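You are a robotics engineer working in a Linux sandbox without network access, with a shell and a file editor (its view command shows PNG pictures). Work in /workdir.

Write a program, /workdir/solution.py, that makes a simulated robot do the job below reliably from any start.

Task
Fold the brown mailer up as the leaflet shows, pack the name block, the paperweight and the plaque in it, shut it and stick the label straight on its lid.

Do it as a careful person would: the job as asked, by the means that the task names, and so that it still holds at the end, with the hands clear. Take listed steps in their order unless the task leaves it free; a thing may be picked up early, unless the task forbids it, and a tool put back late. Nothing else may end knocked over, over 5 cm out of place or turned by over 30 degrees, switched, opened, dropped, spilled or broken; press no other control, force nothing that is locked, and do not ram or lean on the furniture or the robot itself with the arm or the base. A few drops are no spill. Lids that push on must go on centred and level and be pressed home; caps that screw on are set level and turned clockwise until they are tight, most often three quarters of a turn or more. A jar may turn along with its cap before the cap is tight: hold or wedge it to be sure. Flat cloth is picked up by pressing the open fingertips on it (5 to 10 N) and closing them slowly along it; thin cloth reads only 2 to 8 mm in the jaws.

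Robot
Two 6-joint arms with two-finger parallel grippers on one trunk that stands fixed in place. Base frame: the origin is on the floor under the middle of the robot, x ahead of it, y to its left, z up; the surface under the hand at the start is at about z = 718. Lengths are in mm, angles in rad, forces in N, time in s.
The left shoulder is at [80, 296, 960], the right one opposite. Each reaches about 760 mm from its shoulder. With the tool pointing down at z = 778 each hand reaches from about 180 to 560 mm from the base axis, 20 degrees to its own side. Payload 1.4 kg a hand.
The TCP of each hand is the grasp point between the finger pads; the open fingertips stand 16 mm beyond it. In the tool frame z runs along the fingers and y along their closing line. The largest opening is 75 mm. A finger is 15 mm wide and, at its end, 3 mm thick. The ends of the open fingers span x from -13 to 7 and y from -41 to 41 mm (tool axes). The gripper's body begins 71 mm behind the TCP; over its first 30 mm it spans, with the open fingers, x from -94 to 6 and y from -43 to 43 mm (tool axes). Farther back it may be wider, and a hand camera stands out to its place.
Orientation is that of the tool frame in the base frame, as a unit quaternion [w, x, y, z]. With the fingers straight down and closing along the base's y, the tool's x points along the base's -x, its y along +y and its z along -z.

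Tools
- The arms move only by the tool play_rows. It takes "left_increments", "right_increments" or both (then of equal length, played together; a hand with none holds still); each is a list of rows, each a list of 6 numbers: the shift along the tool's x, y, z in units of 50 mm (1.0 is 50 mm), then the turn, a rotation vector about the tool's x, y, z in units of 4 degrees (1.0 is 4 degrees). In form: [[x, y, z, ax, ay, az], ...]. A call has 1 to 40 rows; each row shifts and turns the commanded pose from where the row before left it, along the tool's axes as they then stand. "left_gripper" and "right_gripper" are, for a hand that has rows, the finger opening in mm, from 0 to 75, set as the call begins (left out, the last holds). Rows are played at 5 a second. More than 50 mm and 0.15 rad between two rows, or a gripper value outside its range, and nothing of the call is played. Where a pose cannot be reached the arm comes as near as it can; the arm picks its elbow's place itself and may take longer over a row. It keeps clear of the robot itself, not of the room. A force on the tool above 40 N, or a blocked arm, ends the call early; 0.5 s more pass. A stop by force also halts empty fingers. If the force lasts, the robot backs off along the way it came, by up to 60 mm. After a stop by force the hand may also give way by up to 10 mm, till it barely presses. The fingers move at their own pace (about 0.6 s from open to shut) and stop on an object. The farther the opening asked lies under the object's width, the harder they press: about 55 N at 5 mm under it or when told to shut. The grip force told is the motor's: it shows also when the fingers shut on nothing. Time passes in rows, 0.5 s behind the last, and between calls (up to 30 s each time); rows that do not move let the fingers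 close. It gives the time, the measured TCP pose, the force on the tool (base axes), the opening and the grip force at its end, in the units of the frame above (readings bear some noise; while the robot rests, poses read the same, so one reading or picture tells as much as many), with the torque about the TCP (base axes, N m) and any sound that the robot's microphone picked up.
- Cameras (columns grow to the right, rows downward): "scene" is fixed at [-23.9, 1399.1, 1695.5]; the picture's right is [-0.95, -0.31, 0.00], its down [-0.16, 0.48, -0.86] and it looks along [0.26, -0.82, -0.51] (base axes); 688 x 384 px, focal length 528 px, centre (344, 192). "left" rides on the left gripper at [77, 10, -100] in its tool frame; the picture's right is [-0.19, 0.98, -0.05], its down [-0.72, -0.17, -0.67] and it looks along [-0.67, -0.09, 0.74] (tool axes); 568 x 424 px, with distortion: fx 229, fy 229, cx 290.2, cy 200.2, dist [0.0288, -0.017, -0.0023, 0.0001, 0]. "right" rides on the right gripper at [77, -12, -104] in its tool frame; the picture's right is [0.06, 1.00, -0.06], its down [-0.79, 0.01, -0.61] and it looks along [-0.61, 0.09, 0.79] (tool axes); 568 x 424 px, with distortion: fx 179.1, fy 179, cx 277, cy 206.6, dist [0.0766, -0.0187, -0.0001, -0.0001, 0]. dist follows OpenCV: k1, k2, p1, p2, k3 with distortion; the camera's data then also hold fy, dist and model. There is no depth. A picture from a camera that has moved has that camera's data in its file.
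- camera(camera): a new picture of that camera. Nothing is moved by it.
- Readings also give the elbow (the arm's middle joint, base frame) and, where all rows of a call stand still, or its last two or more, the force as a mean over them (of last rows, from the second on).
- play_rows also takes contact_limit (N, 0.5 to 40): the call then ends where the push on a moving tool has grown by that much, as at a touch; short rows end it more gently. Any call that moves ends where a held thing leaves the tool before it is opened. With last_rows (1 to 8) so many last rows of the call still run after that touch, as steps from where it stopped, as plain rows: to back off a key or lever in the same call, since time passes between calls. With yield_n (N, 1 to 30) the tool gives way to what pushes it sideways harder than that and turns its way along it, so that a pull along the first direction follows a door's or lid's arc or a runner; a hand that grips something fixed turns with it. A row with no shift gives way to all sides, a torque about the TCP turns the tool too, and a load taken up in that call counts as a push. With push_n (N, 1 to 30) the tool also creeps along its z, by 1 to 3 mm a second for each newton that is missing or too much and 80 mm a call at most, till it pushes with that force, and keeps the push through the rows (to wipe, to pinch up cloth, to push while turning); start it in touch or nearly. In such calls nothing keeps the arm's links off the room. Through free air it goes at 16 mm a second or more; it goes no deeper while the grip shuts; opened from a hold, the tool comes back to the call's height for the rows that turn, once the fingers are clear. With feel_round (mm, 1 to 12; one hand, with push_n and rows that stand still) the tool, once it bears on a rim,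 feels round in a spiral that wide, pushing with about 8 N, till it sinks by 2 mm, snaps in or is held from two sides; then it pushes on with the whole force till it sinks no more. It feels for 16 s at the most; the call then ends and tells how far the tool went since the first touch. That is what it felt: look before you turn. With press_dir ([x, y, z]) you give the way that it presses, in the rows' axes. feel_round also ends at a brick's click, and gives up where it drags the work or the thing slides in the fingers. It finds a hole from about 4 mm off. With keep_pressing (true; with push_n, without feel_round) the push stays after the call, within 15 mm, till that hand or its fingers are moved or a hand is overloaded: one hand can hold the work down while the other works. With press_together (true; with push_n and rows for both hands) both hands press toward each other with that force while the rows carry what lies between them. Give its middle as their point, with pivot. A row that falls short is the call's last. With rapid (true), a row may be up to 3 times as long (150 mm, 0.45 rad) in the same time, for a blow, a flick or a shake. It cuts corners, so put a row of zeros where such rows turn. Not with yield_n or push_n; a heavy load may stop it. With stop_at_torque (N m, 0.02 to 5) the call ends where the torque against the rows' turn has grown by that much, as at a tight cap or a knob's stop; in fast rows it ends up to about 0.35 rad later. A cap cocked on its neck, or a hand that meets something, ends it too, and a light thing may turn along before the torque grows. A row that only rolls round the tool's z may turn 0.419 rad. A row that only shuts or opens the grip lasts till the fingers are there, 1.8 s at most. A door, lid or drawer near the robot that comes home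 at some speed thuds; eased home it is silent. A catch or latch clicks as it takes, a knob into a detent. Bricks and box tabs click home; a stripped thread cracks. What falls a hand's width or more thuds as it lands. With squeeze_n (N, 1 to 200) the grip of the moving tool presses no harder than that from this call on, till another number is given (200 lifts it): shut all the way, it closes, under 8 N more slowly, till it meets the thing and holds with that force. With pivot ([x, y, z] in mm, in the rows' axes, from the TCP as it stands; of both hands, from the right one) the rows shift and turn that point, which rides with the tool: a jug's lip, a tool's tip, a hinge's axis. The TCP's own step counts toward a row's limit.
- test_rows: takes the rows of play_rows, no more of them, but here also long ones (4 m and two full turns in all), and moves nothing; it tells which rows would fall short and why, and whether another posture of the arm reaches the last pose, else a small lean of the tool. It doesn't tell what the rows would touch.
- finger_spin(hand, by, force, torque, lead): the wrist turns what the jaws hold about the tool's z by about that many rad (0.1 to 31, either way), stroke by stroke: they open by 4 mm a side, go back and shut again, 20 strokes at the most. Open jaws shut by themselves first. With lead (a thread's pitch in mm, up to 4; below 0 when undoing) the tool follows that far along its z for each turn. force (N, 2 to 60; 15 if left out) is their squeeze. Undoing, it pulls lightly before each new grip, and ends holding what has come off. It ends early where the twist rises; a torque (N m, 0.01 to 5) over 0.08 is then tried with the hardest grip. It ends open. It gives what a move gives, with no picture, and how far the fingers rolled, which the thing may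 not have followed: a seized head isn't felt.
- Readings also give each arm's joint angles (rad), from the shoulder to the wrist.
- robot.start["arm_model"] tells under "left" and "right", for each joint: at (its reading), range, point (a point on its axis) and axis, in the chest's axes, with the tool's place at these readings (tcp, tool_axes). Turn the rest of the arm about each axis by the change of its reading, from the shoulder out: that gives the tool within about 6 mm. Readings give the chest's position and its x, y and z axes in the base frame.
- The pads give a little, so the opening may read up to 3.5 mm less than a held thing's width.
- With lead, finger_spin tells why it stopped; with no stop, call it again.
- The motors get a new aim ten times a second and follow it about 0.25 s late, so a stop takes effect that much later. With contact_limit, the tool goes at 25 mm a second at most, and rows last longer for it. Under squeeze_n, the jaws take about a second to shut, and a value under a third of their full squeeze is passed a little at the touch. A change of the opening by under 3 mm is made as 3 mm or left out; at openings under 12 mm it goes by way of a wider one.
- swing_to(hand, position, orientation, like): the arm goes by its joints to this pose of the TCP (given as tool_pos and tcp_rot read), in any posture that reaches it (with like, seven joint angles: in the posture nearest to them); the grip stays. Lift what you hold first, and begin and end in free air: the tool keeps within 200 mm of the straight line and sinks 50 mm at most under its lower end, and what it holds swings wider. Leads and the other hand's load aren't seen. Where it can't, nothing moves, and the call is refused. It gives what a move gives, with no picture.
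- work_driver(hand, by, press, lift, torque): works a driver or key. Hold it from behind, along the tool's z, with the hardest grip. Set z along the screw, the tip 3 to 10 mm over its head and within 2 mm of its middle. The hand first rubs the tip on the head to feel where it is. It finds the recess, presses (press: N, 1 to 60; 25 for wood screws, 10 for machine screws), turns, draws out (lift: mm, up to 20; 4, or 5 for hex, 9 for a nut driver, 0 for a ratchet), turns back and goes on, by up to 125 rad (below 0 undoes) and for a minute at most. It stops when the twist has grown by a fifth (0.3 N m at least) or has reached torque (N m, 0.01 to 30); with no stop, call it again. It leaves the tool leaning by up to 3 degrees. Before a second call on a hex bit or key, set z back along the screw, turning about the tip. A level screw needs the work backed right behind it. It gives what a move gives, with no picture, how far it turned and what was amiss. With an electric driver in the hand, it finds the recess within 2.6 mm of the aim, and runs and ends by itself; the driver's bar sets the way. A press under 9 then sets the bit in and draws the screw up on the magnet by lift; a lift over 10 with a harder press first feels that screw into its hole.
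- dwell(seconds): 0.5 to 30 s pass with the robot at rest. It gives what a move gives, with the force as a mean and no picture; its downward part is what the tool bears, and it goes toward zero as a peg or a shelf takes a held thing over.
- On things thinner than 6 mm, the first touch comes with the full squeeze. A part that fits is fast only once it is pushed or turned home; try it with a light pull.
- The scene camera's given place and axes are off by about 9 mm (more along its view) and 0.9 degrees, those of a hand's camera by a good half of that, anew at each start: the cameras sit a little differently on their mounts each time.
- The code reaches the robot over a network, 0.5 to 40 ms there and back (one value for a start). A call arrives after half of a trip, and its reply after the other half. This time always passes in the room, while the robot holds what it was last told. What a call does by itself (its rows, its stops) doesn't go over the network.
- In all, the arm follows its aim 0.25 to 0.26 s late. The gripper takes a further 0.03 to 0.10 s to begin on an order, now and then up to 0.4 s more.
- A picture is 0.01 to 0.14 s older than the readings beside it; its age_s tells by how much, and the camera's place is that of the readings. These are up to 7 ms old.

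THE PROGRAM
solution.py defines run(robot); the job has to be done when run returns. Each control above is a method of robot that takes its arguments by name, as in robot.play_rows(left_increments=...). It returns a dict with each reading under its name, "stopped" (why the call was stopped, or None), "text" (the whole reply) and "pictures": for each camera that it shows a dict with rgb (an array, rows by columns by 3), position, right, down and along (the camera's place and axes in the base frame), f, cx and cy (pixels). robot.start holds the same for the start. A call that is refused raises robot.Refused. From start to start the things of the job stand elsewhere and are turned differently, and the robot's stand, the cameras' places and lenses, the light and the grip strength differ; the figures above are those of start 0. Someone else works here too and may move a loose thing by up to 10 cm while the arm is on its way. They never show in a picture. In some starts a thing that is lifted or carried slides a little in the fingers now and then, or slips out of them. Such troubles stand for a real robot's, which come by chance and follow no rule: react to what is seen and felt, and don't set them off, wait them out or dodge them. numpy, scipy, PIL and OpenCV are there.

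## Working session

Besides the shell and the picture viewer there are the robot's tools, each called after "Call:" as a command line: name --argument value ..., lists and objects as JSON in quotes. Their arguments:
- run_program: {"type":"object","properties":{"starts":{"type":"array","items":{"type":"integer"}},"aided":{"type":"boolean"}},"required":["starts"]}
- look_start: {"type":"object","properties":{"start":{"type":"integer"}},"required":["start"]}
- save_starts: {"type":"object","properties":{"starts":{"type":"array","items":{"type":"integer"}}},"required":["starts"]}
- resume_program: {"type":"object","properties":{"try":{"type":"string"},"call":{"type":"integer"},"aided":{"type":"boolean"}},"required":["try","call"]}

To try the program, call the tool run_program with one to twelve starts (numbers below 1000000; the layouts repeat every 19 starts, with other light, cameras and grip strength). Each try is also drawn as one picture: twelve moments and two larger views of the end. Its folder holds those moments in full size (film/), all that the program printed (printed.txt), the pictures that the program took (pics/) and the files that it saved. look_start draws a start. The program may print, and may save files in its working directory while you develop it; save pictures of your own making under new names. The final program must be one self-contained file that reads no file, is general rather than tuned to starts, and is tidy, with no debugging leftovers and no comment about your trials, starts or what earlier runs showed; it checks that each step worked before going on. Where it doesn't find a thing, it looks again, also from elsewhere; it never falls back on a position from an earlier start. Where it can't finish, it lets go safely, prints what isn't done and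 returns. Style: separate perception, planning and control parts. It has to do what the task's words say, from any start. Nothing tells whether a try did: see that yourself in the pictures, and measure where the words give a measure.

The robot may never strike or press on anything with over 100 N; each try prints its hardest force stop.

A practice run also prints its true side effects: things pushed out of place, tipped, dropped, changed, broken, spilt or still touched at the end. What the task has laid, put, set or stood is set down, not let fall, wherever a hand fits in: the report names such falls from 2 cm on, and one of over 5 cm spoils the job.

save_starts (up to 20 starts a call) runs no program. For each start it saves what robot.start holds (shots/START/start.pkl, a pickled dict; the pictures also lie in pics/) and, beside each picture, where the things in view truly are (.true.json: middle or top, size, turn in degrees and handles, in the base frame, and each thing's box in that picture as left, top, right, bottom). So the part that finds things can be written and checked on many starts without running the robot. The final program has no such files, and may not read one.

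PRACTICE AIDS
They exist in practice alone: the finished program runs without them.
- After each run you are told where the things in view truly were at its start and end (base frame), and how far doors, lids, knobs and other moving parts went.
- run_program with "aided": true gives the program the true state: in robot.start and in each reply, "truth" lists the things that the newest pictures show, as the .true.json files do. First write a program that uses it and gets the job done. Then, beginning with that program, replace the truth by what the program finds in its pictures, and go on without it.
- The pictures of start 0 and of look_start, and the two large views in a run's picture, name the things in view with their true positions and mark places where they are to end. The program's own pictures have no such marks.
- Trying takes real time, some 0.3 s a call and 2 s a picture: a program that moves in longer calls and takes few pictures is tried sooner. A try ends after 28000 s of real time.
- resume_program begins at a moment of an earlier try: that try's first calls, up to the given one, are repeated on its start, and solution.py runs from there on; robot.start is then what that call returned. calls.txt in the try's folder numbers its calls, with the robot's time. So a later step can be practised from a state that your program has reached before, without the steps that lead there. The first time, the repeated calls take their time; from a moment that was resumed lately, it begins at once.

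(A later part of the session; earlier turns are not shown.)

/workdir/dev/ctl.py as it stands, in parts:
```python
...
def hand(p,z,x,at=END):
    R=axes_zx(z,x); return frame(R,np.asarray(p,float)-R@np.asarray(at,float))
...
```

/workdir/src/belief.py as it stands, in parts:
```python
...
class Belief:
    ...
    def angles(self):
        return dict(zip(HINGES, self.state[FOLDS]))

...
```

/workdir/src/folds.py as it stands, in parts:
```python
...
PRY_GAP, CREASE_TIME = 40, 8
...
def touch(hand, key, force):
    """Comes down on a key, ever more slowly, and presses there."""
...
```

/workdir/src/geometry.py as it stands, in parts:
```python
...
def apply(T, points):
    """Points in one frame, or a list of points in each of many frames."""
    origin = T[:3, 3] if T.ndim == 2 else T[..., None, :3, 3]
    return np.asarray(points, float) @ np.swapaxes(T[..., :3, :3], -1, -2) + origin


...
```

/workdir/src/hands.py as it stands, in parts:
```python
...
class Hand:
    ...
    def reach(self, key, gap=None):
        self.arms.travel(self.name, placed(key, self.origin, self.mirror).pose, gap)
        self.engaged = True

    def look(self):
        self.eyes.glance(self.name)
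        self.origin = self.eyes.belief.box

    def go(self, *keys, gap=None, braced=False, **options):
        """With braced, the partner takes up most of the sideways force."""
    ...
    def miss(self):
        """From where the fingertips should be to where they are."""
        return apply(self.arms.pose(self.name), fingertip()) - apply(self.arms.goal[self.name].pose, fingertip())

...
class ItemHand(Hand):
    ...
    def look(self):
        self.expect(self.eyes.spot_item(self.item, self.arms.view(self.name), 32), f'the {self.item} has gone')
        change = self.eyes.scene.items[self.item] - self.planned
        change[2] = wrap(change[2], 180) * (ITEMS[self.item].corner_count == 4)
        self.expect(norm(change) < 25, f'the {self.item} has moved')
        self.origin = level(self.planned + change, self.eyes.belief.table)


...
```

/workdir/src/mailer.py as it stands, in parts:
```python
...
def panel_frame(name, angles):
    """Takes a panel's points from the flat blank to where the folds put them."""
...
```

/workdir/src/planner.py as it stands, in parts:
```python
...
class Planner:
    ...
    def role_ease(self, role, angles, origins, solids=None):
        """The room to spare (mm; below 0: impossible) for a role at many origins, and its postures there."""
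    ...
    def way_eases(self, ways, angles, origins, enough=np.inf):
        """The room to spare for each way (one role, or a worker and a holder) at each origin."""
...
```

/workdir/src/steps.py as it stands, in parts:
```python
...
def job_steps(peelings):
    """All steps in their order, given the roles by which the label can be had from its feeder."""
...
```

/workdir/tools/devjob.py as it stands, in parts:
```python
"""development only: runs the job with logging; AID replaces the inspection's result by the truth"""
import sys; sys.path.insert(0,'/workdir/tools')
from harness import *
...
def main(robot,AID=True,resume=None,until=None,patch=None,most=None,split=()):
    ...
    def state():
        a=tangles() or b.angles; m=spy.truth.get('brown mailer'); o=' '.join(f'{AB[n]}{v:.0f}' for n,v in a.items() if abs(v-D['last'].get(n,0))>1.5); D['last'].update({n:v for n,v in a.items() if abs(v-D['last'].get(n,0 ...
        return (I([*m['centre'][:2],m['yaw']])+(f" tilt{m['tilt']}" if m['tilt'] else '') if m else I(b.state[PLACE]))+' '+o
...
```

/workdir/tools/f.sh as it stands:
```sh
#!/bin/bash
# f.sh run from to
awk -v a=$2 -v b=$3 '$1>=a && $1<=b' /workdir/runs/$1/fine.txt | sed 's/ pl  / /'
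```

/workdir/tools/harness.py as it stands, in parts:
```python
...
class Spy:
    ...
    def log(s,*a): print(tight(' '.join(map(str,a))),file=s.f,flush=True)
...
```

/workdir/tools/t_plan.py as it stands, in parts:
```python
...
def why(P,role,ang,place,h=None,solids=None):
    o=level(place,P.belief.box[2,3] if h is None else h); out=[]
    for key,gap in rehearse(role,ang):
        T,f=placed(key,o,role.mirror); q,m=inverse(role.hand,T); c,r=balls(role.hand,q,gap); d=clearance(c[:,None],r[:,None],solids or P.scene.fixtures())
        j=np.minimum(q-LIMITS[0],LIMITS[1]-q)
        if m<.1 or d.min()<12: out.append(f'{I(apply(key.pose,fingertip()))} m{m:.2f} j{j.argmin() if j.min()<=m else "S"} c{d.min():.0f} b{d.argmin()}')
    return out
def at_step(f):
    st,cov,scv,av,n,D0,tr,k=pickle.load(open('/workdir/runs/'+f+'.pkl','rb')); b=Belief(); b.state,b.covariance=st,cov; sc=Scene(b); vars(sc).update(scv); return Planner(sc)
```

```bash
cd /workdir; grep -v glance runs/088*/log.txt | cut -c1-200
```

```text
STEP 8 raise the right side @ 258
fold 258 r+1 raise_side[0, 50] r0 + l-1 pin[16, 50] r0
X 12 0 p4s1:21 p8s1:20 p12s1:21 p4s8:21 p8s8:21 0.9/0.4 2.8/2.0 4.0/3.5 4.4/3.9 6.5/5.5 9.0/8.2 13.2/12.4 rest 2.2
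X -8 0 p4s1:0 p8s1:0 p12s1:0 p4s8:0 p8s8:0 1.7/0.0 2.6/0.0 2.8/0.0 3.7/0.0 5.0/0.0 8.1/0.0 12.9/0.0 rest 0.0
X 0 0 p4s1:0 p8s1:0 p12s1:0 p4s8:0 p8s8:0 2.4/0.0 3.8/0.0 5.6/0.0 6.8/0.0 8.3/0.0 11.8/0.0 15.0/0.0 rest 0.0
X 5 0 p4s1:22 p8s1:23 p12s1:0 p4s8:0 p8s8:0 2.9/0.0 4.9/0.0 6.5/0.0 7.1/0.0 8.8/0.0 11.3/0.0 15.1/0.0 rest -0.0
X 25 0 p4s1:0 p8s1:0 p12s1:0 p4s8:0 p8s8:0 6.2/0.0 8.1/0.0 8.8/0.0 10.9/0.0 12.7/0.0 14.7/0.0 18.7/0.0 rest -0.0
X 5 20 p4s1:20 p8s1:22 p12s1:21 p4s8:20 p8s8:21 1.0/0.6 1.7/1.0 2.7/2.3 3.7/3.1 5.9/5.3 8.9/8.2 12.9/12.2 rest 2.2
X 12 35 p4s1:19 p8s1:22 p12s1:21 p4s8:0 p8s8:0 10.7/0.0 12.5/0.0 13.8/0.0 15.3/0.0 17.2/0.0 20.5/0.0 24.6/0.0 rest -0.0
> 493 right hand out of reach, approached as far as the arm can: row 5 (row 5: the arm would meet the robot's body; short by 15.0 mm and 0.0 rad)
!! 495 a move ended early (out of reach) @ fold:77 __exit__:162 hands_for:71 __exit__:619 __exit__:604 _exit_wrapper:482 leave:210
= 501 t986 [434,-26,-113]
fold 501 r+1 raise_side[0, 44] r1 + l-1 pin[16, 50] r0
X 12 0 p4s1:20 p8s1:20 p12s1:21 p4s8:21 p8s8:22 0.6/0.2 1.0/0.4 2.5/1.8 4.2/3.5 6.1/5.3 9.2/8.8 12.8/12.1 rest 2.1
X -8 0 p4s1:0 p8s1:1 p12s1:0 p4s8:0 p8s8:0 1.1/0.0 1.6/0.0 1.6/0.0 1.7/0.0 3.4/0.0 6.6/0.0 11.4/0.0 rest -0.0
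X 0 0 p4s1:0 p8s1:0 p12s1:0 p4s8:0 p8s8:0 1.9/0.0 4.2/0.0 4.7/0.0 6.2/0.0 7.7/0.0 10.4/0.0 14.4/0.0 rest -0.0
X 5 0 p4s1:22 p8s1:0 p12s1:0 p4s8:0 p8s8:0 3.9/0.0 6.2/0.0 6.8/0.0 7.5/0.0 10.1/0.0 13.1/0.0 16.6/0.0 rest -0.0
X 25 0 p4s1:0 p8s1:0 p12s1:0 p4s8:0 p8s8:0 6.7/0.0 9.3/0.0 10.1/0.0 10.8/0.0 12.4/0.0 15.9/0.0 19.8/0.0 rest -0.1
X 5 20 p4s1:0 p8s1:0 p12s1:0 p4s8:0 p8s8:0 5.0/0.0 7.1/0.0 7.8/0.0 8.1/0.0 10.5/0.0 13.3/0.0 17.3/0.0 rest -0.0
> 703 right hand out of reach, approached as far as the arm can: row 10 (row 10: the arm would meet the robot's body; short by 4.0 mm and 0.017 rad)
> 705 right hand out of reach, approached as far as the arm can: row 1 (row 1: the arm would meet the robot's body; short by 3.0 mm and 0.0 rad)
!! 707 a move ended early (out of reach) @ fold:77 __exit__:162 hands_for:71 __exit__:619 __exit__:604 _exit_wrapper:482 leave:210
= 713 t1279 [431,-25,-115]
fold 713 r+1 raise_side[0, 38] r2 + l-1 pin[16, 50] r0
X 12 0 p4s1:19 p8s1:19 p12s1:21 p4s8:19 p8s8:20 1.3/0.8 1.8/1.0 3.4/2.2 3.7/2.6 6.0/4.9 9.6/8.6 14.1/12.7 rest 2.1
X -8 0 p4s1:0 p8s1:0 p12s1:0 p4s8:0 p8s8:0 0.5/-0.1 1.0/-0.1 1.2/-0.1 2.1/-0.1 4.1/-0.1 7.0/-0.1 11.8/-0.1 rest 0.1
X 0 0 p4s1:0 p8s1:0 p12s1:0 p4s8:0 p8s8:0 1.1/0.0 3.8/0.0 4.1/0.0 5.5/0.0 7.6/0.0 10.0/0.0 14.2/0.0 rest -0.0
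X 5 0 p4s1:22 p8s1:22 p12s1:21 p4s8:21 p8s8:21 2.4/1.8 3.8/3.0 3.7/3.0 6.0/5.3 6.9/6.3 10.4/9.6 14.2/13.1 rest 1.9
X 25 0 p4s1:4 p8s1:22 p12s1:0 p4s8:0 p8s8:0 6.2/0.0 7.8/0.0 9.0/0.0 9.4/0.0 11.3/0.0 14.6/0.0 19.0/0.0 rest 0.0
X 5 20 p4s1:21 p8s1:21 p12s1:21 p4s8:20 p8s8:21 1.3/0.6 2.4/2.0 3.4/2.8 3.9/3.5 5.9/5.3 9.7/9.0 14.5/13.8 rest 1.7
> 915 right hand out of reach, approached as far as the arm can: row 10 (row 10: the arm would meet the robot's body; short by 9.0 mm and 0.035 rad)
> 917 right hand out of reach, approached as far as the arm can: row 1 (row 1: the arm would meet the robot's body; short by 5.0 mm and 0.0 rad)
!! 919 a move ended early (out of reach) @ fold:77 __exit__:162 hands_for:71 __exit__:619 __exit__:604 _exit_wrapper:482 leave:210
= 925 t1572 [432,-24,-116]
fold 925 r+1 raise_side[0, 38] r2 + l-1 pin[16, 50] r1
X 12 0 p4s1:20 p8s1:20 p12s1:20 p4s8:20 p8s8:22 1.2/0.4 3.1/2.4 4.0/3.3 4.0/3.3 6.7/6.1 9.3/8.6 13.3/12.3 rest 1.9
X -8 0 p4s1:0 p8s1:0 p12s1:0 p4s8:0 p8s8:0 0.9/0.0 1.3/0.0 2.3/0.0 3.7/0.0 5.4/0.0 8.9/0.0 12.1/0.0 rest 0.0
X 0 0 p4s1:0 p8s1:0 p12s1:0 p4s8:0 p8s8:0 2.1/0.0 4.3/0.0 5.5/0.0 6.1/0.0 8.9/0.0 11.3/0.0 15.8/0.0 rest -0.0
X 5 0 p4s1:22 p8s1:0 p12s1:0 p4s8:0 p8s8:0 3.0/0.0 5.3/0.0 5.6/0.0 6.4/0.0 7.9/0.0 11.2/0.0 14.7/0.0 rest 0.0
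X 25 0 p4s1:0 p8s1:0 p12s1:0 p4s8:0 p8s8:0 7.3/0.0 9.1/0.0 10.2/0.0 10.0/0.0 11.9/0.0 14.5/0.0 18.7/0.0 rest 0.0
X 5 20 p4s1:19 p8s1:21 p12s1:21 p4s8:21 p8s8:22 1.6/0.8 2.2/1.6 2.9/2.5 3.8/3.4 6.6/6.3 9.6/8.9 13.1/12.4 rest 2.2
> 1127 right hand out of reach, approached as far as the arm can: row 9 (row 9: the arm would meet the robot's body; short by 4.0 mm and 0.017 rad)
> 1129 right hand out of reach, approached as far as the arm can: row 1 (row 1: the arm would meet the robot's body; short by 6.0 mm and 0.0 rad)
!! 1131 a move ended early (out of reach) @ fold:77 __exit__:162 hands_for:71 __exit__:619 __exit__:604 _exit_wrapper:482 leave:210
= 1137 t1865 [433,-15,-117] f77
fold 1137 r+1 raise_side[0, 44] r1 + l-1 pin[16, 50] r1
X 12 0 p4s1:22 p8s1:20 p12s1:21 p4s8:19 p8s8:21 0.9/0.2 1.3/0.4 2.1/1.2 3.0/1.8 4.5/3.7 7.3/6.3 11.7/10.5 rest 2.1
X -8 0 p4s1:0 p8s1:0 p12s1:0 p4s8:0 p8s8:0 1.1/0.0 1.8/0.0 2.2/0.0 3.9/0.0 5.5/0.0 8.0/0.0 12.3/0.0 rest -0.0
X 0 0 p4s1:0 p8s1:0 p12s1:0 p4s8:0 p8s8:0 1.6/0.0 3.1/0.0 4.6/0.0 6.8/0.0 8.1/0.0 10.5/0.0 14.9/0.0 rest -0.0
X 5 0 p4s1:22 p8s1:0 p12s1:0 p4s8:0 p8s8:0 3.6/0.0 4.9/0.0 5.1/0.0 6.6/0.0 8.5/0.0 11.6/0.0 15.0/0.0 rest -0.0
X 25 0 p4s1:0 p8s1:0 p12s1:22 p4s8:0 p8s8:18 1.2/0.4 2.5/1.4 2.9/2.0 3.6/2.8 5.3/4.3 8.3/7.2 12.6/11.7 rest 2.5
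X 5 20 p4s1:21 p8s1:21 p12s1:21 p4s8:22 p8s8:21 0.6/0.2 1.1/0.4 3.3/2.2 4.2/3.3 6.8/5.6 9.7/8.8 14.8/13.6 rest 2.0
> 1339 right hand out of reach, approached as far as the arm can: row 9 (row 9: the arm would meet the robot's body; short by 4.0 mm and 0.017 rad)
> 1341 right hand out of reach, approached as far as the arm can: row 1 (row 1: the arm would meet the robot's body; short by 5.0 mm and 0.0 rad)
!! 1343 a move ended early (out of reach) @ fold:77 __exit__:162 hands_for:71 __exit__:619 __exit__:604 _exit_wrapper:482 leave:210
= 1349 t2159 [433,-15,-117]
!! 1349 could not raise the right side: a move ended early (out of r @ complete:46
END 8 !495 a move ended early (out of reach) !707 a move ended early (out of reach) !919 a move ended early (out of reach) !1131 a move ended early (out of reach) !1343 a move ended early (out of reac
```

```bash
cd /workdir; cat > solution.py <<'E'
import sys; sys.path.insert(0,'/workdir/tools')
from devjob import *
import folds
def patch(job,spy,L):
    def edge():
        a=L['tangles'](); return apply(panel_frame('right inner',a),(204.5,0,0))[2]
    def pry(hand,crease,radius,*_):
        lean=12
        def key(z=0,out=0,**load): return crease.key(z/radius/DEG,radius+out,lean,PRY_GAP,**load)
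        hand.reach(key(out=9,above=30),PRY_GAP); hand.look()
        touch(hand,key(out=7),7)
        for push,speed,top in ((7,10,20),(7,10,32),(7,10,44),(7,3,44),(4,10,44),(4,3,44),(10,10,44),(10,3,44),(7,0,90)):
            hand.go(key(out=7,down=1),key(push=6,down=3),key(push=13,down=5),hold=1,braced=True)
            hand.go(key(push=3,down=8),key(push=3,down=8),key(push=push,down=4+.4*push),braced=True)
            z0=hand.miss()[2]; o=''
            if speed:
                hand.go(*(key(z,push=push,lift=min(1.5,z/20)) for z in np.r_[-1,0,1,2,np.arange(4,top,speed),top]),braced=True); o=f'{radius*np.sin(top/radius)+hand.miss()[2]-z0:.1f}/{edge():.1f}'
            else:
                for z in np.r_[0,2,np.arange(4,top,8)]: hand.go(key(z,push=7-z/36,lift=min(1.5,z/20)),braced=True); o+=f' {radius*np.sin(z/radius)+hand.miss()[2]-z0:.1f}/{edge():.1f}'
            a=L['tangles'](); o+=str([round(a['right '+n]) for n in('outer','top','inner')])
            hand.go(key(top*.8),key(15),key(15,10),key(3,10),braced=True)
            spy.log('X',push,speed,top,o,'rest',round(edge(),1))
        raise KeyboardInterrupt
    old=folds.pry
    folds.pry=lambda hand,*a,**k: pry(hand,*a) if isinstance(hand,Hand) else old(hand,*a,**k)
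def run(robot): main(robot,resume='087_start46/at258',patch=patch,most=1)
E
```

```text
(no output)
```

Call:
resume_program --try "087_start46" --call 258 --aided true

```text
start 46: the program ran to its end; ended at 758 s after 65 calls; force stops 0; side effects: none; picture: runs/089_start46/film.png
truly, at the start (base frame, mm): brown mailer middle [458.0, 58.0, 726.0], turned 168.0 degrees; name block middle [267.0, 302.0, 733.0], turned 65.0 degrees; brown mailer inside top [457.0, 54.0, 727.0], turned 168.0 degrees; paperweight middle [361.0, 422.0, 732.0], turned -68.0 degrees; plaque middle [478.0, 274.0, 732.0], turned -171.0 degrees; label middle [549.0, -261.0, 800.0], turned -78.0 degrees; brown mailer right back ear middle [335.0, 2.0, 726.0], turned to 0.0 degrees (shut 90.0, open 0.0); brown mailer right lid wing middle [330.0, -80.0, 726.0], turned to 0.0 degrees (shut 90.0, open 0.0); brown mailer right front ear middle [368.0, 158.0, 726.0], turned to -0.0 degrees (shut 90.0, open 0.0); brown mailer right inner wall middle [284.0, 94.0, 726.0], turned to 0.0 degrees (shut 90.0, open 0.0); brown mailer right wall top middle [314.0, 88.0, 726.0], turned to 0.0 degrees (shut 90.0, open 0.0); brown mailer right outer wall middle [344.0, 82.0, 726.0], turned to -0.0 degrees (shut 90.0, open 0.0); brown mailer front wall middle [474.0, 137.0, 726.0], turned to 0.0 degrees (shut 90.0, open 0.0); brown mailer lid middle [425.0, -99.0, 726.0], turned to -0.0 degrees (shut 90.0, open 0.0); brown mailer back wall middle [441.0, -21.0, 726.0], turned to -0.0 degrees (shut 90.0, open 0.0); brown mailer tuck flap middle [410.0, -173.0, 726.0], turned to -0.0 degrees (shut 90.0, open 0.0)
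truly, at the end (base frame, mm): brown mailer middle [433.0, -32.0, 726.0], turned -112.0 degrees; name block middle [267.0, 302.0, 733.0], turned 65.0 degrees; brown mailer inside top [436.0, -34.0, 727.0], turned -112.0 degrees; paperweight middle [361.0, 422.0, 732.0], turned -68.0 degrees; plaque middle [478.0, 274.0, 732.0], turned -171.0 degrees; label middle [549.0, -261.0, 800.0], turned -78.0 degrees; brown mailer right inner wall middle [366.0, -194.0, 742.0], turned to 4.0 degrees (shut 90.0, open 0.0); brown mailer right lid wing middle [486.0, -159.0, 823.0], turned to -1.1 degrees (shut 90.0, open 0.0); brown mailer right wall top middle [377.0, -168.0, 733.0], turned to 7.9 degrees (shut 90.0, open 0.0); brown mailer right front ear middle [367.0, -100.0, 755.0], turned to 83.5 degrees (shut 90.0, open 0.0); brown mailer right outer wall middle [389.0, -139.0, 729.0], turned to 6.5 degrees (shut 90.0, open 0.0); brown mailer right back ear middle [436.0, -126.0, 758.0], turned to 90.0 degrees (shut 90.0, open 0.0); brown mailer left front ear middle [432.0, 58.0, 755.0], turned to 93.0 degrees (shut 90.0, open 0.0); brown mailer tuck flap middle [559.0, -84.0, 887.0], turned to -1.2 degrees (shut 90.0, open 0.0); brown mailer left inner wall middle [500.0, 132.0, 726.0], turned to -0.0 degrees (shut 90.0, open 0.0); label feeder middle [591.0, -252.0, 762.0], turned -78.0 degrees
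truly, parts that move: brown mailer right back ear turns from 90 (shut) to 0 (open) degrees: 0 at the start, 0 to 90.1 on the way, 90 at the end; brown mailer right lid wing turns from 90 (shut) to 0 (open) degrees: 0 at the start, -1.1 to 0 on the way, -1.1 at the end; brown mailer right front ear turns from 90 (shut) to 0 (open) degrees: -0 at the start, -0 to 83.6 on the way, 83.5 at the end; brown mailer right inner wall turns from 90 (shut) to 0 (open) degrees: 0 at the start, -0.3 to 20.2 on the way, 4 at the end; brown mailer right wall top turns from 90 (shut) to 0 (open) degrees: 0 at the start, -0.4 to 30.5 on the way, 7.9 at the end; brown mailer right outer wall turns from 90 (shut) to 0 (open) degrees: -0 at the start, -0 to 29.3 on the way, 6.5 at the end; brown mailer front wall turns from 90 (shut) to 0 (open) degrees: 0 at the start, 0 to 80.9 on the way, 80.9 at the end; brown mailer lid turns from 90 (shut) to 0 (open) degrees: -0 at the start, -14.6 to -0 on the way, -14.6 at the end
```

```bash
cd /workdir; grep  '^X\|^!' runs/089*/log.txt | cut -c1-250
```

```text
X 7 10 20 22.5/21.1[4, 6, 6] rest 0.9
X 7 10 32 32.8/31.5[6, 10, 10] rest 0.4
X 7 10 44 44.7/43.4[10, 12, 12] rest 1.2
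X 7 3 44 44.3/43.6[10, 13, 13] rest -0.0
X 4 10 44 46.8/0.2[0, 0, 0] rest 0.2
X 4 3 44 44.0/0.0[0, 0, 0] rest 0.0
X 10 10 44 48.4/45.7[0, 30, 20] rest 15.8
X 10 3 44 49.7/71.3[22, 22, 13] rest 19.2
X 7 0 90 2.3/35.5 6.0/39.4 9.8/42.8 17.6/48.1 26.2/52.1 34.2/55.3 40.7/59.6 47.5/63.2 55.1/66.5 60.8/69.2 66.4/73.0 72.5/77.3 78.0/80.7[29, 21, 12] rest 18.6
```

```bash
cd /workdir; export OMP_NUM_THREADS=1; tools/f.sh 087_start48 469 472; grep -n "47[0-9] " runs/087_start48/log.txt | cut -c1-100 | head -3; tools/f.sh 087_start43 408 428; echo;  tools/f.sh 087_start48 119 122; tools/f.sh 087_start38 88 93;  python - <<'E'
import sys; sys.path.insert(0,'tools')
from t_plan import *
P=at_step('087_start46/at111'); b=P.belief; S=job_steps({}); s=S[2]
e=P.way_eases(s.ways,b.angles,b.box[None])[:,0]
for i in np.argsort(-e)[:4]:
    w=s.ways[i]; print(e[i],[(r.hand,r.mirror,r.risk,round(P.role_ease(r,b.angles,b.box[None])[0][0])) for r in w])
for r in {w[0] for w in s.ways}:
    if r.hand=='left' and r.mirror==1: print(r.arguments,why(P,r,b.angles,b.state[PLACE]),P.role_ease(r,b.angles,b.box[None])[0])
P=at_step('087_start38/at259'); b=P.belief; s=S[4]; print(b.angles['back'],b.angles['lid'])
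for r in {r for w in s.ways for r in w}: print(r.hand,r.risk,why(P,r,b.angles,b.state[PLACE]),P.role_ease(r,b.angles,b.box[None])[0])
E
```

```text
469 l[-144,-27,89] d[10,0,2] F[-1,0,-2] g40 r[23,-4,2] d[0,-3,-2] F[1,1,13] g50 lo38 lt11 li10
470 l[-194,-27,45] d[1,0,0] F[2,3,0] g40 r[25,-4,1] d[2,-3,-2] F[0,1,15] g50 lo12 lt-0 li0
471 l[-194,-27,45] d[0,0,0] F[2,2,-1] g40
472 l[-202,-36,108] d[-1,-1,-1] F[1,0,-2] g40
40:= 199 t476 [327,-43,-146]
98:!! 474 the finger slipped off the edge @ fold:79 raise_side:188 pry:112 expect:201
101:END -1 m m 0 !125 a move ended early (stopped in row 2 (le !141 a move ended early (stopped in r
408 l[-85,-2,77] d[0,0,0] F[-1,-3,1] g24
410 l[-85,22,22] d[0,0,0] F[-1,-3,1] g24
411 l[-85,21,22] d[1,1,0] F[1,0,4] g2 lbe89 y63
412 l[-85,16,9] d[1,0,1] F[1,0,10] g2 b93
413 l[-86,18,11] d[0,2,1] F[1,-1,-1] g2
414 l[-83,17,11] d[0,1,1] F[1,0,-3] g24 b85 lfe90 lbe87 lo33 y66
415 l[-83,4,16] d[0,-1,-2] F[-1,1,-2] g24
416 l[-84,4,16] d[0,-2,-1] F[0,2,1] g2 lbe91
417 l[-75,3,8] d[9,-3,0] F[1,-5,13] g4 f87 b92 lfe104 lbe105
418 l[-76,3,7] d[9,-3,-1] F[1,-3,17] g3
419 r[415,-142,280] d[1,-2,-1] F[-1,1,-1] g0
420 r[219,-33,44] d[0,0,1] F[0,-1,2] g0 x400
422 r[131,-34,89] d[-3,-1,1] F[1,0,-2] g0 ro62 rt4 lfe102 lbe103
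423 r[100,-9,97] d[-3,-1,1] F[0,2,-2] g0 ro81 ri3
424 r[77,-9,40] d[-1,0,-3] F[3,-2,4] g50 rfe89 ro88 rt79 ri44
425 r[75,-8,31] d[-2,1,-2] F[-1,0,4] g38 ri57
426 r[79,-9,21] d[-1,0,-1] F[0,1,3] g27 rt81 ri75
427 r[85,-8,20] d[0,1,5] F[1,-2,2] g16 rt69 ri102 lfe100 lbe100
428 r[83,-7,20] d[0,0,0] F[1,-2,1] g16

119 l[10,-38,0] d[1,0,-2] F[1,-6,17] g0 r[11,237,7] d[2,-5,-1] F[2,7,12] g40
120 l[9,-38,0] d[0,-1,-2] F[-1,-2,19] g0 r[12,195,125] d[2,-5,-2] F[-3,6,1] g40 b13 l29 t5
121 l[9,-36,3] d[-1,3,0] F[0,0,2] g0 r[11,197,126] d[0,-51,63] F[-2,2,0] g40 b-0 l6 t0
122 r[11,197,126] d[0,0,0] F[-2,1,-1] g40
88 l[-181,2,3] d[-3,9,0] F[6,-6,19] g75 x364 y82 yaw-116
89 l[-173,7,1] d[10,6,-2] F[5,-9,27] g75 x359 y95 yaw-128
90 l[-172,10,2] d[7,7,-3] F[2,-7,23] g75 x352 y101 yaw-142
91 l[-170,14,0] d[10,4,-4] F[4,-11,25] g75 x358 y95 yaw-154
92 l[-167,21,-2] d[14,-10,-7] F[4,-20,31] g73 x363 y87 yaw-162
93 l[-174,18,7] d[-2,-63,-2] F[0,1,10] g74
-5.317239018163328 [('left', 1, 0, 20), ('right', 1, 1, 19)]
-6.310248102971059 [('left', 1, 0, 20), ('right', 1, 2, -6)]
-6.310248102971059 [('left', 1, 1, 20), ('right', 1, 2, -6)]
-6.310248102971059 [('left', 1, 2, 20), ('right', 1, 2, -6)]
(0,) [] [20.]
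(15,) [] [20.]
(30,) [] [20.]
76.6 -17.6
right 1 ['[121, 84, 20] m0.88 j4 c-7 b6'] [-1.6]
left 4 [] [20.]
left 0 [] [20.]
left 1 [] [20.]
left 2 [] [19.6]
right 0 ['[121, 84, 20] m0.87 j4 c3 b17'] [-1.8]
left 3 [] [20.]
```

```bash
cd /workdir; wc -l src/*.py tools/*.py; cat src/geometry.py src/arm.py src/mailer.py
```

```text
    96 src/arm.py
   204 src/belief.py
   281 src/folds.py
   132 src/geometry.py
   238 src/hands.py
   163 src/job.py
    89 src/loads.py
   121 src/mailer.py
   133 src/motion.py
   256 src/planner.py
    56 src/route.py
   122 src/sight.py
   130 src/steps.py
   216 src/things.py
    92 tools/devjob.py
     7 tools/ed.py
    27 tools/harness.py
    22 tools/l.py
    21 tools/t_close.py
    61 tools/t_plan.py
    27 tools/viz.py
  2494 total
import re
from collections import Counter, namedtuple
from contextlib import ExitStack, contextmanager, suppress
from itertools import product

import cv2
import numpy as np
from scipy import ndimage, optimize, spatial, special
from scipy.spatial.transform import Rotation

# ======================================================================================================
# Geometry (mm, N; angles in degrees, but joint angles and rotation vectors in rad)
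# ======================================================================================================

DEG = np.pi / 180
X, Y, Z = np.eye(3)


class Setback(Exception):
    """A step did not go as meant: the hands let go, and the job is looked at anew."""


def norm(v):
    return np.linalg.norm(v, axis=-1)


def unit(v):
    return np.asarray(v, float) / (norm(v)[..., None] + 1e-12)


def dot(a, b):
    return (a * b).sum(-1)


def wrap(degrees, period=360):
    return (degrees + period / 2) % period - period / 2


def grid(*axes):
    return np.stack(np.meshgrid(*axes, indexing='ij'), -1).astype(float)


def heading(azimuth):
    return np.array([np.cos(azimuth * DEG), np.sin(azimuth * DEG), 0])


def turn(axis, angle):
    """Rotation matrices about coordinate axis 0, 1 or 2."""
    R = np.zeros(np.shape(angle) + (3, 3))
    i, j = (axis + 1) % 3, (axis + 2) % 3
    R[..., axis, axis] = 1
    R[..., i, i] = R[..., j, j] = np.cos(angle)
    R[..., j, i], R[..., i, j] = np.sin(angle), -np.sin(angle)
    return R


def rot(vector):
    return cv2.Rodrigues(np.asarray(vector, float))[0]


def rotvec(R):
    return Rotation.from_matrix(R).as_rotvec()


def axes(z, x):
    """The rotation with this z axis and its x axis as near to x as may be."""
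    y = unit(np.cross(z, x))
    return np.column_stack([np.cross(y, unit(z)), y, unit(z)])


def frame(R, p=(0, 0, 0)):
    T = np.zeros(np.broadcast_shapes(np.shape(R)[:-2], np.shape(p)[:-1]) + (4, 4))
    T[..., :3, :3], T[..., :3, 3], T[..., 3, 3] = R, p, 1
    return T


def shift(x, y, z):
    return frame(np.eye(3), (x, y, z))


def level(place, height):
    """Level frames from places (x, y, yaw)."""
    place = np.asarray(place, float)
    return frame(turn(2, place[..., 2] * DEG), place * [1, 1, 0] + height * Z)


def place_of(T):
    return np.array([T[0, 3], T[1, 3], np.arctan2(T[1, 0], T[0, 0]) / DEG])


def about(point, axis, degrees):
    R = rot(unit(axis) * degrees * DEG)
    return frame(R, point - R @ point)


def inv(T):
    return frame(T[:3, :3].T, -T[:3, :3].T @ T[:3, 3])


def apply(T, points):
    """Points in one frame, or a list of points in each of many frames."""
    origin = T[:3, 3] if T.ndim == 2 else T[..., None, :3, 3]
    return np.asarray(points, float) @ np.swapaxes(T[..., :3, :3], -1, -2) + origin


def nudged(T, twist):
    return frame(rot(twist[3:]) @ T[:3, :3], T[:3, 3] + twist[:3])


def blend(A, B, share):
    return nudged(A, share * np.r_[B[:3, 3] - A[:3, 3], rotvec(B[:3, :3] @ A[:3, :3].T)])


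def solid(T, low, high):
    """A cuboid, as the frame of its middle and its half sizes."""
    return T @ shift(*np.add(low, high) / 2), np.subtract(high, low) / 2


def clearance(centres, radii, solids):
    """The least distance between sets of balls and some cuboids."""
    least = np.full(centres.shape[:-2], 1e3)
    for T, half in solids:
        out = abs((centres - T[:3, 3]) @ T[:3, :3]) - half
        least = np.minimum(least, (norm(np.maximum(out, 0)) + np.minimum(out.max(-1), 0) - radii).min(-1))
    return least


def apart(first, second):
    """The least distance between two sets of balls."""
    (a, a_radii), (b, b_radii) = first, second
    square = dot(a, a)[..., :, None] + dot(b, b)[..., None, :] - 2 * a @ np.swapaxes(b, -1, -2)
    return (np.sqrt(np.maximum(square, 0)) - a_radii[:, None] - b_radii).min((-1, -2))
from geometry import *

# ======================================================================================================
# Model of the robot
# ======================================================================================================

HANDS = ('left', 'right')
SIDE = {'left': 1, 'right': -1}
OTHER = {'left': 'right', 'right': 'left'}
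SHOULDER = {hand: np.array([60, 300 * SIDE[hand], 960.]) for hand in HANDS}
LIMITS = np.array([[-2.5, -1.535, .28, -1.535, -1.535, -2.059], [2.5, 2.059, 3.05, 1.535, 1.535, 2.059]])
UPPER_ARM, FOREARM, CRANK, WRIST = 264, np.hypot(60, 245), np.arctan2(60, 245), 74
WRIST_TO_TCP = np.array([44, 0, 166.3])
JOINT_LEVER = np.array([450, 450, 350, 250, 200, 130.])
JOINT_STIFFNESS = np.array([290, 280, 225, 13.2, 13.2, 13.2]) * 1e3
JOINT_LAG = np.array([.002, .002, .002, .009, .009, .009])
FINGER_BALLS = np.array([(1, 1.5, 10, 6), (-6, 2, -4, 11), (-4, 5, -24, 11), (-26, 5, -26, 12),
                         (-8, 10, -50, 15), (-40, 10, -52, 17), (-74, 10, -58, 18)])
HAND_BALLS = np.array([(x, y, -88, 31) for x in (-21, -67) for y in (-20, 20)]
                      + [(-44, 0, -125, 36), (-44, 0, -166, 36), (35, 0, -111, 16), (82, 0, -110, 24)])
TRUNK = [solid(np.eye(4), (-200, -436, 785), (164, 436, 866)),
         solid(np.eye(4), (0, -370, 860), (125, -235, 1000)),
         solid(np.eye(4), (0, 235, 860), (125, 370, 1000))]


def fingertip(offset=0):
    """A point of the fingers' ends, this far along their closing line."""
    return np.array([1, offset, 16.])


def leaning(toward, by, camera):
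    """A tool that points down with its camera toward one azimuth, then leans its wrist toward another."""
    return rot(by * DEG * heading(toward + 90)) @ axes(-Z, heading(camera))


def tool_at(point, R, offset=0):
    return frame(R, point - R @ fingertip(offset))


def forward(hand, q):
    """Tool frames, joint places and joint axes for joint angles."""
    base = turn(2, q[..., 0])
    places = [SHOULDER[hand] + reach * base[..., 0] for reach in (0, 20)]
    for length, pitch in ((UPPER_ARM, q[..., 1]), (FOREARM, q[..., 1] + q[..., 2] - CRANK),
                          (WRIST, q[..., 1:4].sum(-1))):
        link = base @ turn(1, pitch)
        places.append(places[-1] + length * link[..., 2])
    R = link @ turn(0, q[..., 4]) @ turn(2, q[..., 5])
    return (frame(R, places[-1] + R @ WRIST_TO_TCP), np.stack(places + places[-1:], -2),
            np.stack([base[..., 2]] + 3 * [base[..., 1]] + [link[..., 0], R[..., 2]], -2))


def inverse(hand, T):
    """Joint angles for tool frames, and how far they stay from the limits (below 0: out of reach)."""
    wrist = T[..., :3, 3] - T[..., :3, :3] @ WRIST_TO_TCP - SHOULDER[hand]
    azimuth = np.arctan2(wrist[..., 1], wrist[..., 0])
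    R = turn(2, -azimuth) @ T[..., :3, :3]
    pitch = np.arctan2(R[..., 0, 2], R[..., 2, 2]) % (2 * np.pi)
    out, up = norm(wrist[..., :2]) - 20 - WRIST * np.sin(pitch), wrist[..., 2] - WRIST * np.cos(pitch)
    stretch = (out ** 2 + up ** 2 - UPPER_ARM ** 2 - FOREARM ** 2) / (2 * UPPER_ARM * FOREARM)
    bend = np.arccos(np.clip(stretch, -1, 1))
    rise = np.arctan2(out, up) - np.arctan2(FOREARM * np.sin(bend), UPPER_ARM + FOREARM * np.cos(bend))
    q = np.stack([azimuth, rise, bend + CRANK, pitch - rise - bend - CRANK,
                  -np.arcsin(np.clip(R[..., 1, 2], -1, 1)), np.arctan2(R[..., 1, 0], R[..., 1, 1])], -1)
    return q, np.minimum(np.minimum(q - LIMITS[0], LIMITS[1] - q).min(-1), 2 * (.99 - stretch))


def loaded(hand, q, force):
    """The joint angles to ask for, so that the soft arm rests at q and its fingertips exert the force."""
    T, places, joint_axes = forward(hand, q)
    tip = T[..., :3, :3] @ fingertip() + T[..., :3, 3]
    return q + dot(np.cross(joint_axes, tip[..., None, :] - places), force[..., None, :]) / JOINT_STIFFNESS


def balls(hand, q, gap):
    """Centres and radii of balls that cover the fingers, the hand and the forearm."""
    T, places, joint_axes = forward(hand, q)
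    finger = FINGER_BALLS + [0, gap / 2, 0, 0]
    tool = np.vstack([finger, finger * [1, -1, 1, 1], HAND_BALLS])
    elbow, knuckle, wrist = (places[..., i, :] for i in (2, 3, 4))
    arm = [wrist - 66 * joint_axes[..., 4, :], (wrist + knuckle) / 2 - 34 * joint_axes[..., 4, :]]
    arm += [knuckle + share * (elbow - knuckle) for share in (0, .25, .5, .75, 1)]
    return (np.concatenate([apply(T, tool[:, :3]), np.stack(arm, -2)], -2),
            np.r_[tool[:, 3], 37, 28, 48, 36, 36, 45, 55])


class Reading:
    """What the motors of one arm tell."""

    def __init__(self, reply, hand):
        w, *xyz = reply[hand + '_tcp_rot']
        self.hand = hand
        self.pose = frame(Rotation.from_quat([*xyz, w]).as_matrix(), reply[hand + '_tool_pos'])
        self.joints = inverse(hand, self.pose)[0]
        self.gap = reply[hand + '_finger_gap']
        self.force = np.array(reply[hand + '_ft_force'])
from arm import *

# ======================================================================================================
# Model of the mailer: origin in the middle of its floor, x to its right, y toward its lid
# ======================================================================================================

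HALF_CARD = 1.5
Panel = namedtuple('Panel', 'parent hinge outward outline')


def cut_panels():
    def mirrored(outline):
        return [(-x, y) for x, y in outline[::-1]]

    middle = {
        'floor': (None, 0, [(88, -53.5), (88, 53.5)]),
        'front': ('floor', -53.5, [(4, -97), (8, -99.5), (10.5, -103.5), (11, -107.5), (85, -107.5),
                                   (85, -53.5)]),
        'back': ('floor', 53.5, [(85, 53.5), (85, 108.5), (77, 108.5)]),
        'lid': ('back', 108.5, [(77, 108.5), (77, 204), (77, 212), (72.5, 212)]),
        'tuck': ('lid', 212, [(72.5, 212), (71.7, 240), (69, 249.7), (62.2, 257), (52, 260.5)])}
    ear = [(85, 56.5), (130, 56.5), (133.5, 59.5), (133.5, 90.6), (109, 104), (85, 106)]
    sides = {
        'front ear': ('front', 85, [(x, -y) for x, y in ear[::-1]]),
        'back ear': ('back', 85, ear),
        'wing': ('lid', 77, [(77, 110), (84, 112), (96, 119.3), (108, 130.7), (122.3, 154.5), (122.3, 189),
                             (77, 205)]),
        'outer': ('floor', 88, [(88, -54.5), (143, -54.5), (143, -50.5), (143, 50.5), (143, 54.5),
                                (88, 54.5)]),
        'top': ('outer', 143, [(143, -50.5), (150, -50.5), (150, 50.5), (143, 50.5)]),
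        'inner': ('top', 150, [(150, -50.5), (202, -47.5), (202, -36), (204.5, -34), (204.5, -20), (202, -18),
                               (202, 18), (204.5, 20), (204.5, 34), (202, 36), (202, 47.5), (150, 50.5)])}
    panels = {name: Panel(parent, y * Y, np.sign(y) * Y, np.array(half + mirrored(half)))
              for name, (parent, y, half) in middle.items()}
    for (side, sign), (name, (parent, x, outline)) in product((('right ', 1), ('left ', -1)), sides.items()):
        panels[side + name] = Panel(side + parent if parent in sides else parent, sign * x * X, sign * X,
                                    np.array(outline if sign > 0 else mirrored(outline), float))
    return panels


PANELS = cut_panels()
NAMES = list(PANELS)
HINGES = NAMES[1:]
SLOTS = [np.array([(78.5, 16), (78.5, 38), (83.5, 38), (83.5, 16)])[::i * j] * (i, j)
         for i, j in product((1, -1), repeat=2)]


def draw_blank():
    sheet = np.zeros((800, 880), np.uint8)
    for number, panel in enumerate(PANELS.values()):
        cv2.fillPoly(sheet, [np.round((panel.outline + [220, 120]) * 2).astype(np.int32)], number + 1)
    return sheet.astype(int) - 1


BLANK = draw_blank()


def panel_at(points):
    """The number of the panel at points of the flat blank, or -1."""
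    cell = np.clip(np.round((points[..., :2] + [220, 120]) * 2), 0, [879, 799]).astype(int)
    return BLANK[cell[..., 1], cell[..., 0]]


def hangs_on(name, hinge):
    return name is not None and (name == hinge or hangs_on(PANELS[name].parent, hinge))


def panel_frame(name, angles):
    """Takes a panel's points from the flat blank to where the folds put them."""
    panel = PANELS[name]
    if panel.parent is None:
        return np.eye(4)
    fold = about(panel.hinge, (panel.outward[1], -panel.outward[0], 0), angles.get(name, 0))
    return panel_frame(panel.parent, angles) @ fold


def panel_frames(box, angles):
    return box @ np.array([panel_frame(name, angles) for name in NAMES])


def folded(frames, numbers, points):
    return np.einsum('nij,nj->ni', frames[numbers, :3, :3], points) + frames[numbers, :3, 3]


def panel_solids(box, angles):
    return [solid(T, np.r_[panel.outline.min(0), -HALF_CARD], np.r_[panel.outline.max(0), HALF_CARD])
            for T, panel in zip(panel_frames(box, angles), PANELS.values())]


def sample_edges(step=5):
    """Points along the panels' borders: panel, place, outward normal, and the panel beyond (or -1)."""
    samples = []
    for number, panel in enumerate(PANELS.values()):
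        for outline in [panel.outline] + ([] if panel.parent else SLOTS):
            corners = np.c_[outline, np.zeros(len(outline))]
            for a, b in zip(corners, np.roll(corners, -1, 0)):
                count = max(1, int(norm(b - a) / step - 1)) if norm(b - a) >= 7 else 0
                samples += [(number, (a + b) / 2 + unit(b - a) * step * (i - (count - 1) / 2),
                             np.cross(unit(b - a), Z)) for i in range(count)]
    numbers, points, normals = map(np.array, zip(*samples))
    return numbers, points, normals, panel_at(points + normals)


def sample_faces(step=12):
    points = grid(np.arange(-198, 200, step), np.arange(-102, 260, step), [0]).reshape(-1, 3)
    points = points[panel_at(points) >= 0]
    return panel_at(points), points


EDGE_PANEL, EDGE_POINT, EDGE_NORMAL, EDGE_BEYOND = sample_edges()
FACE_PANEL, FACE_POINT = sample_faces()
MOVED_BY = np.array([[hangs_on(name, hinge) for hinge in HINGES] for name in NAMES])


def swap_sides(angles):
    """The folds of the mailer's mirror image."""
    def twin(name):
        side, _, part = name.partition(' ')
        return f'{OTHER[side]} {part}' if part else name

    return {twin(name): angle for name, angle in angles.items()}
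```

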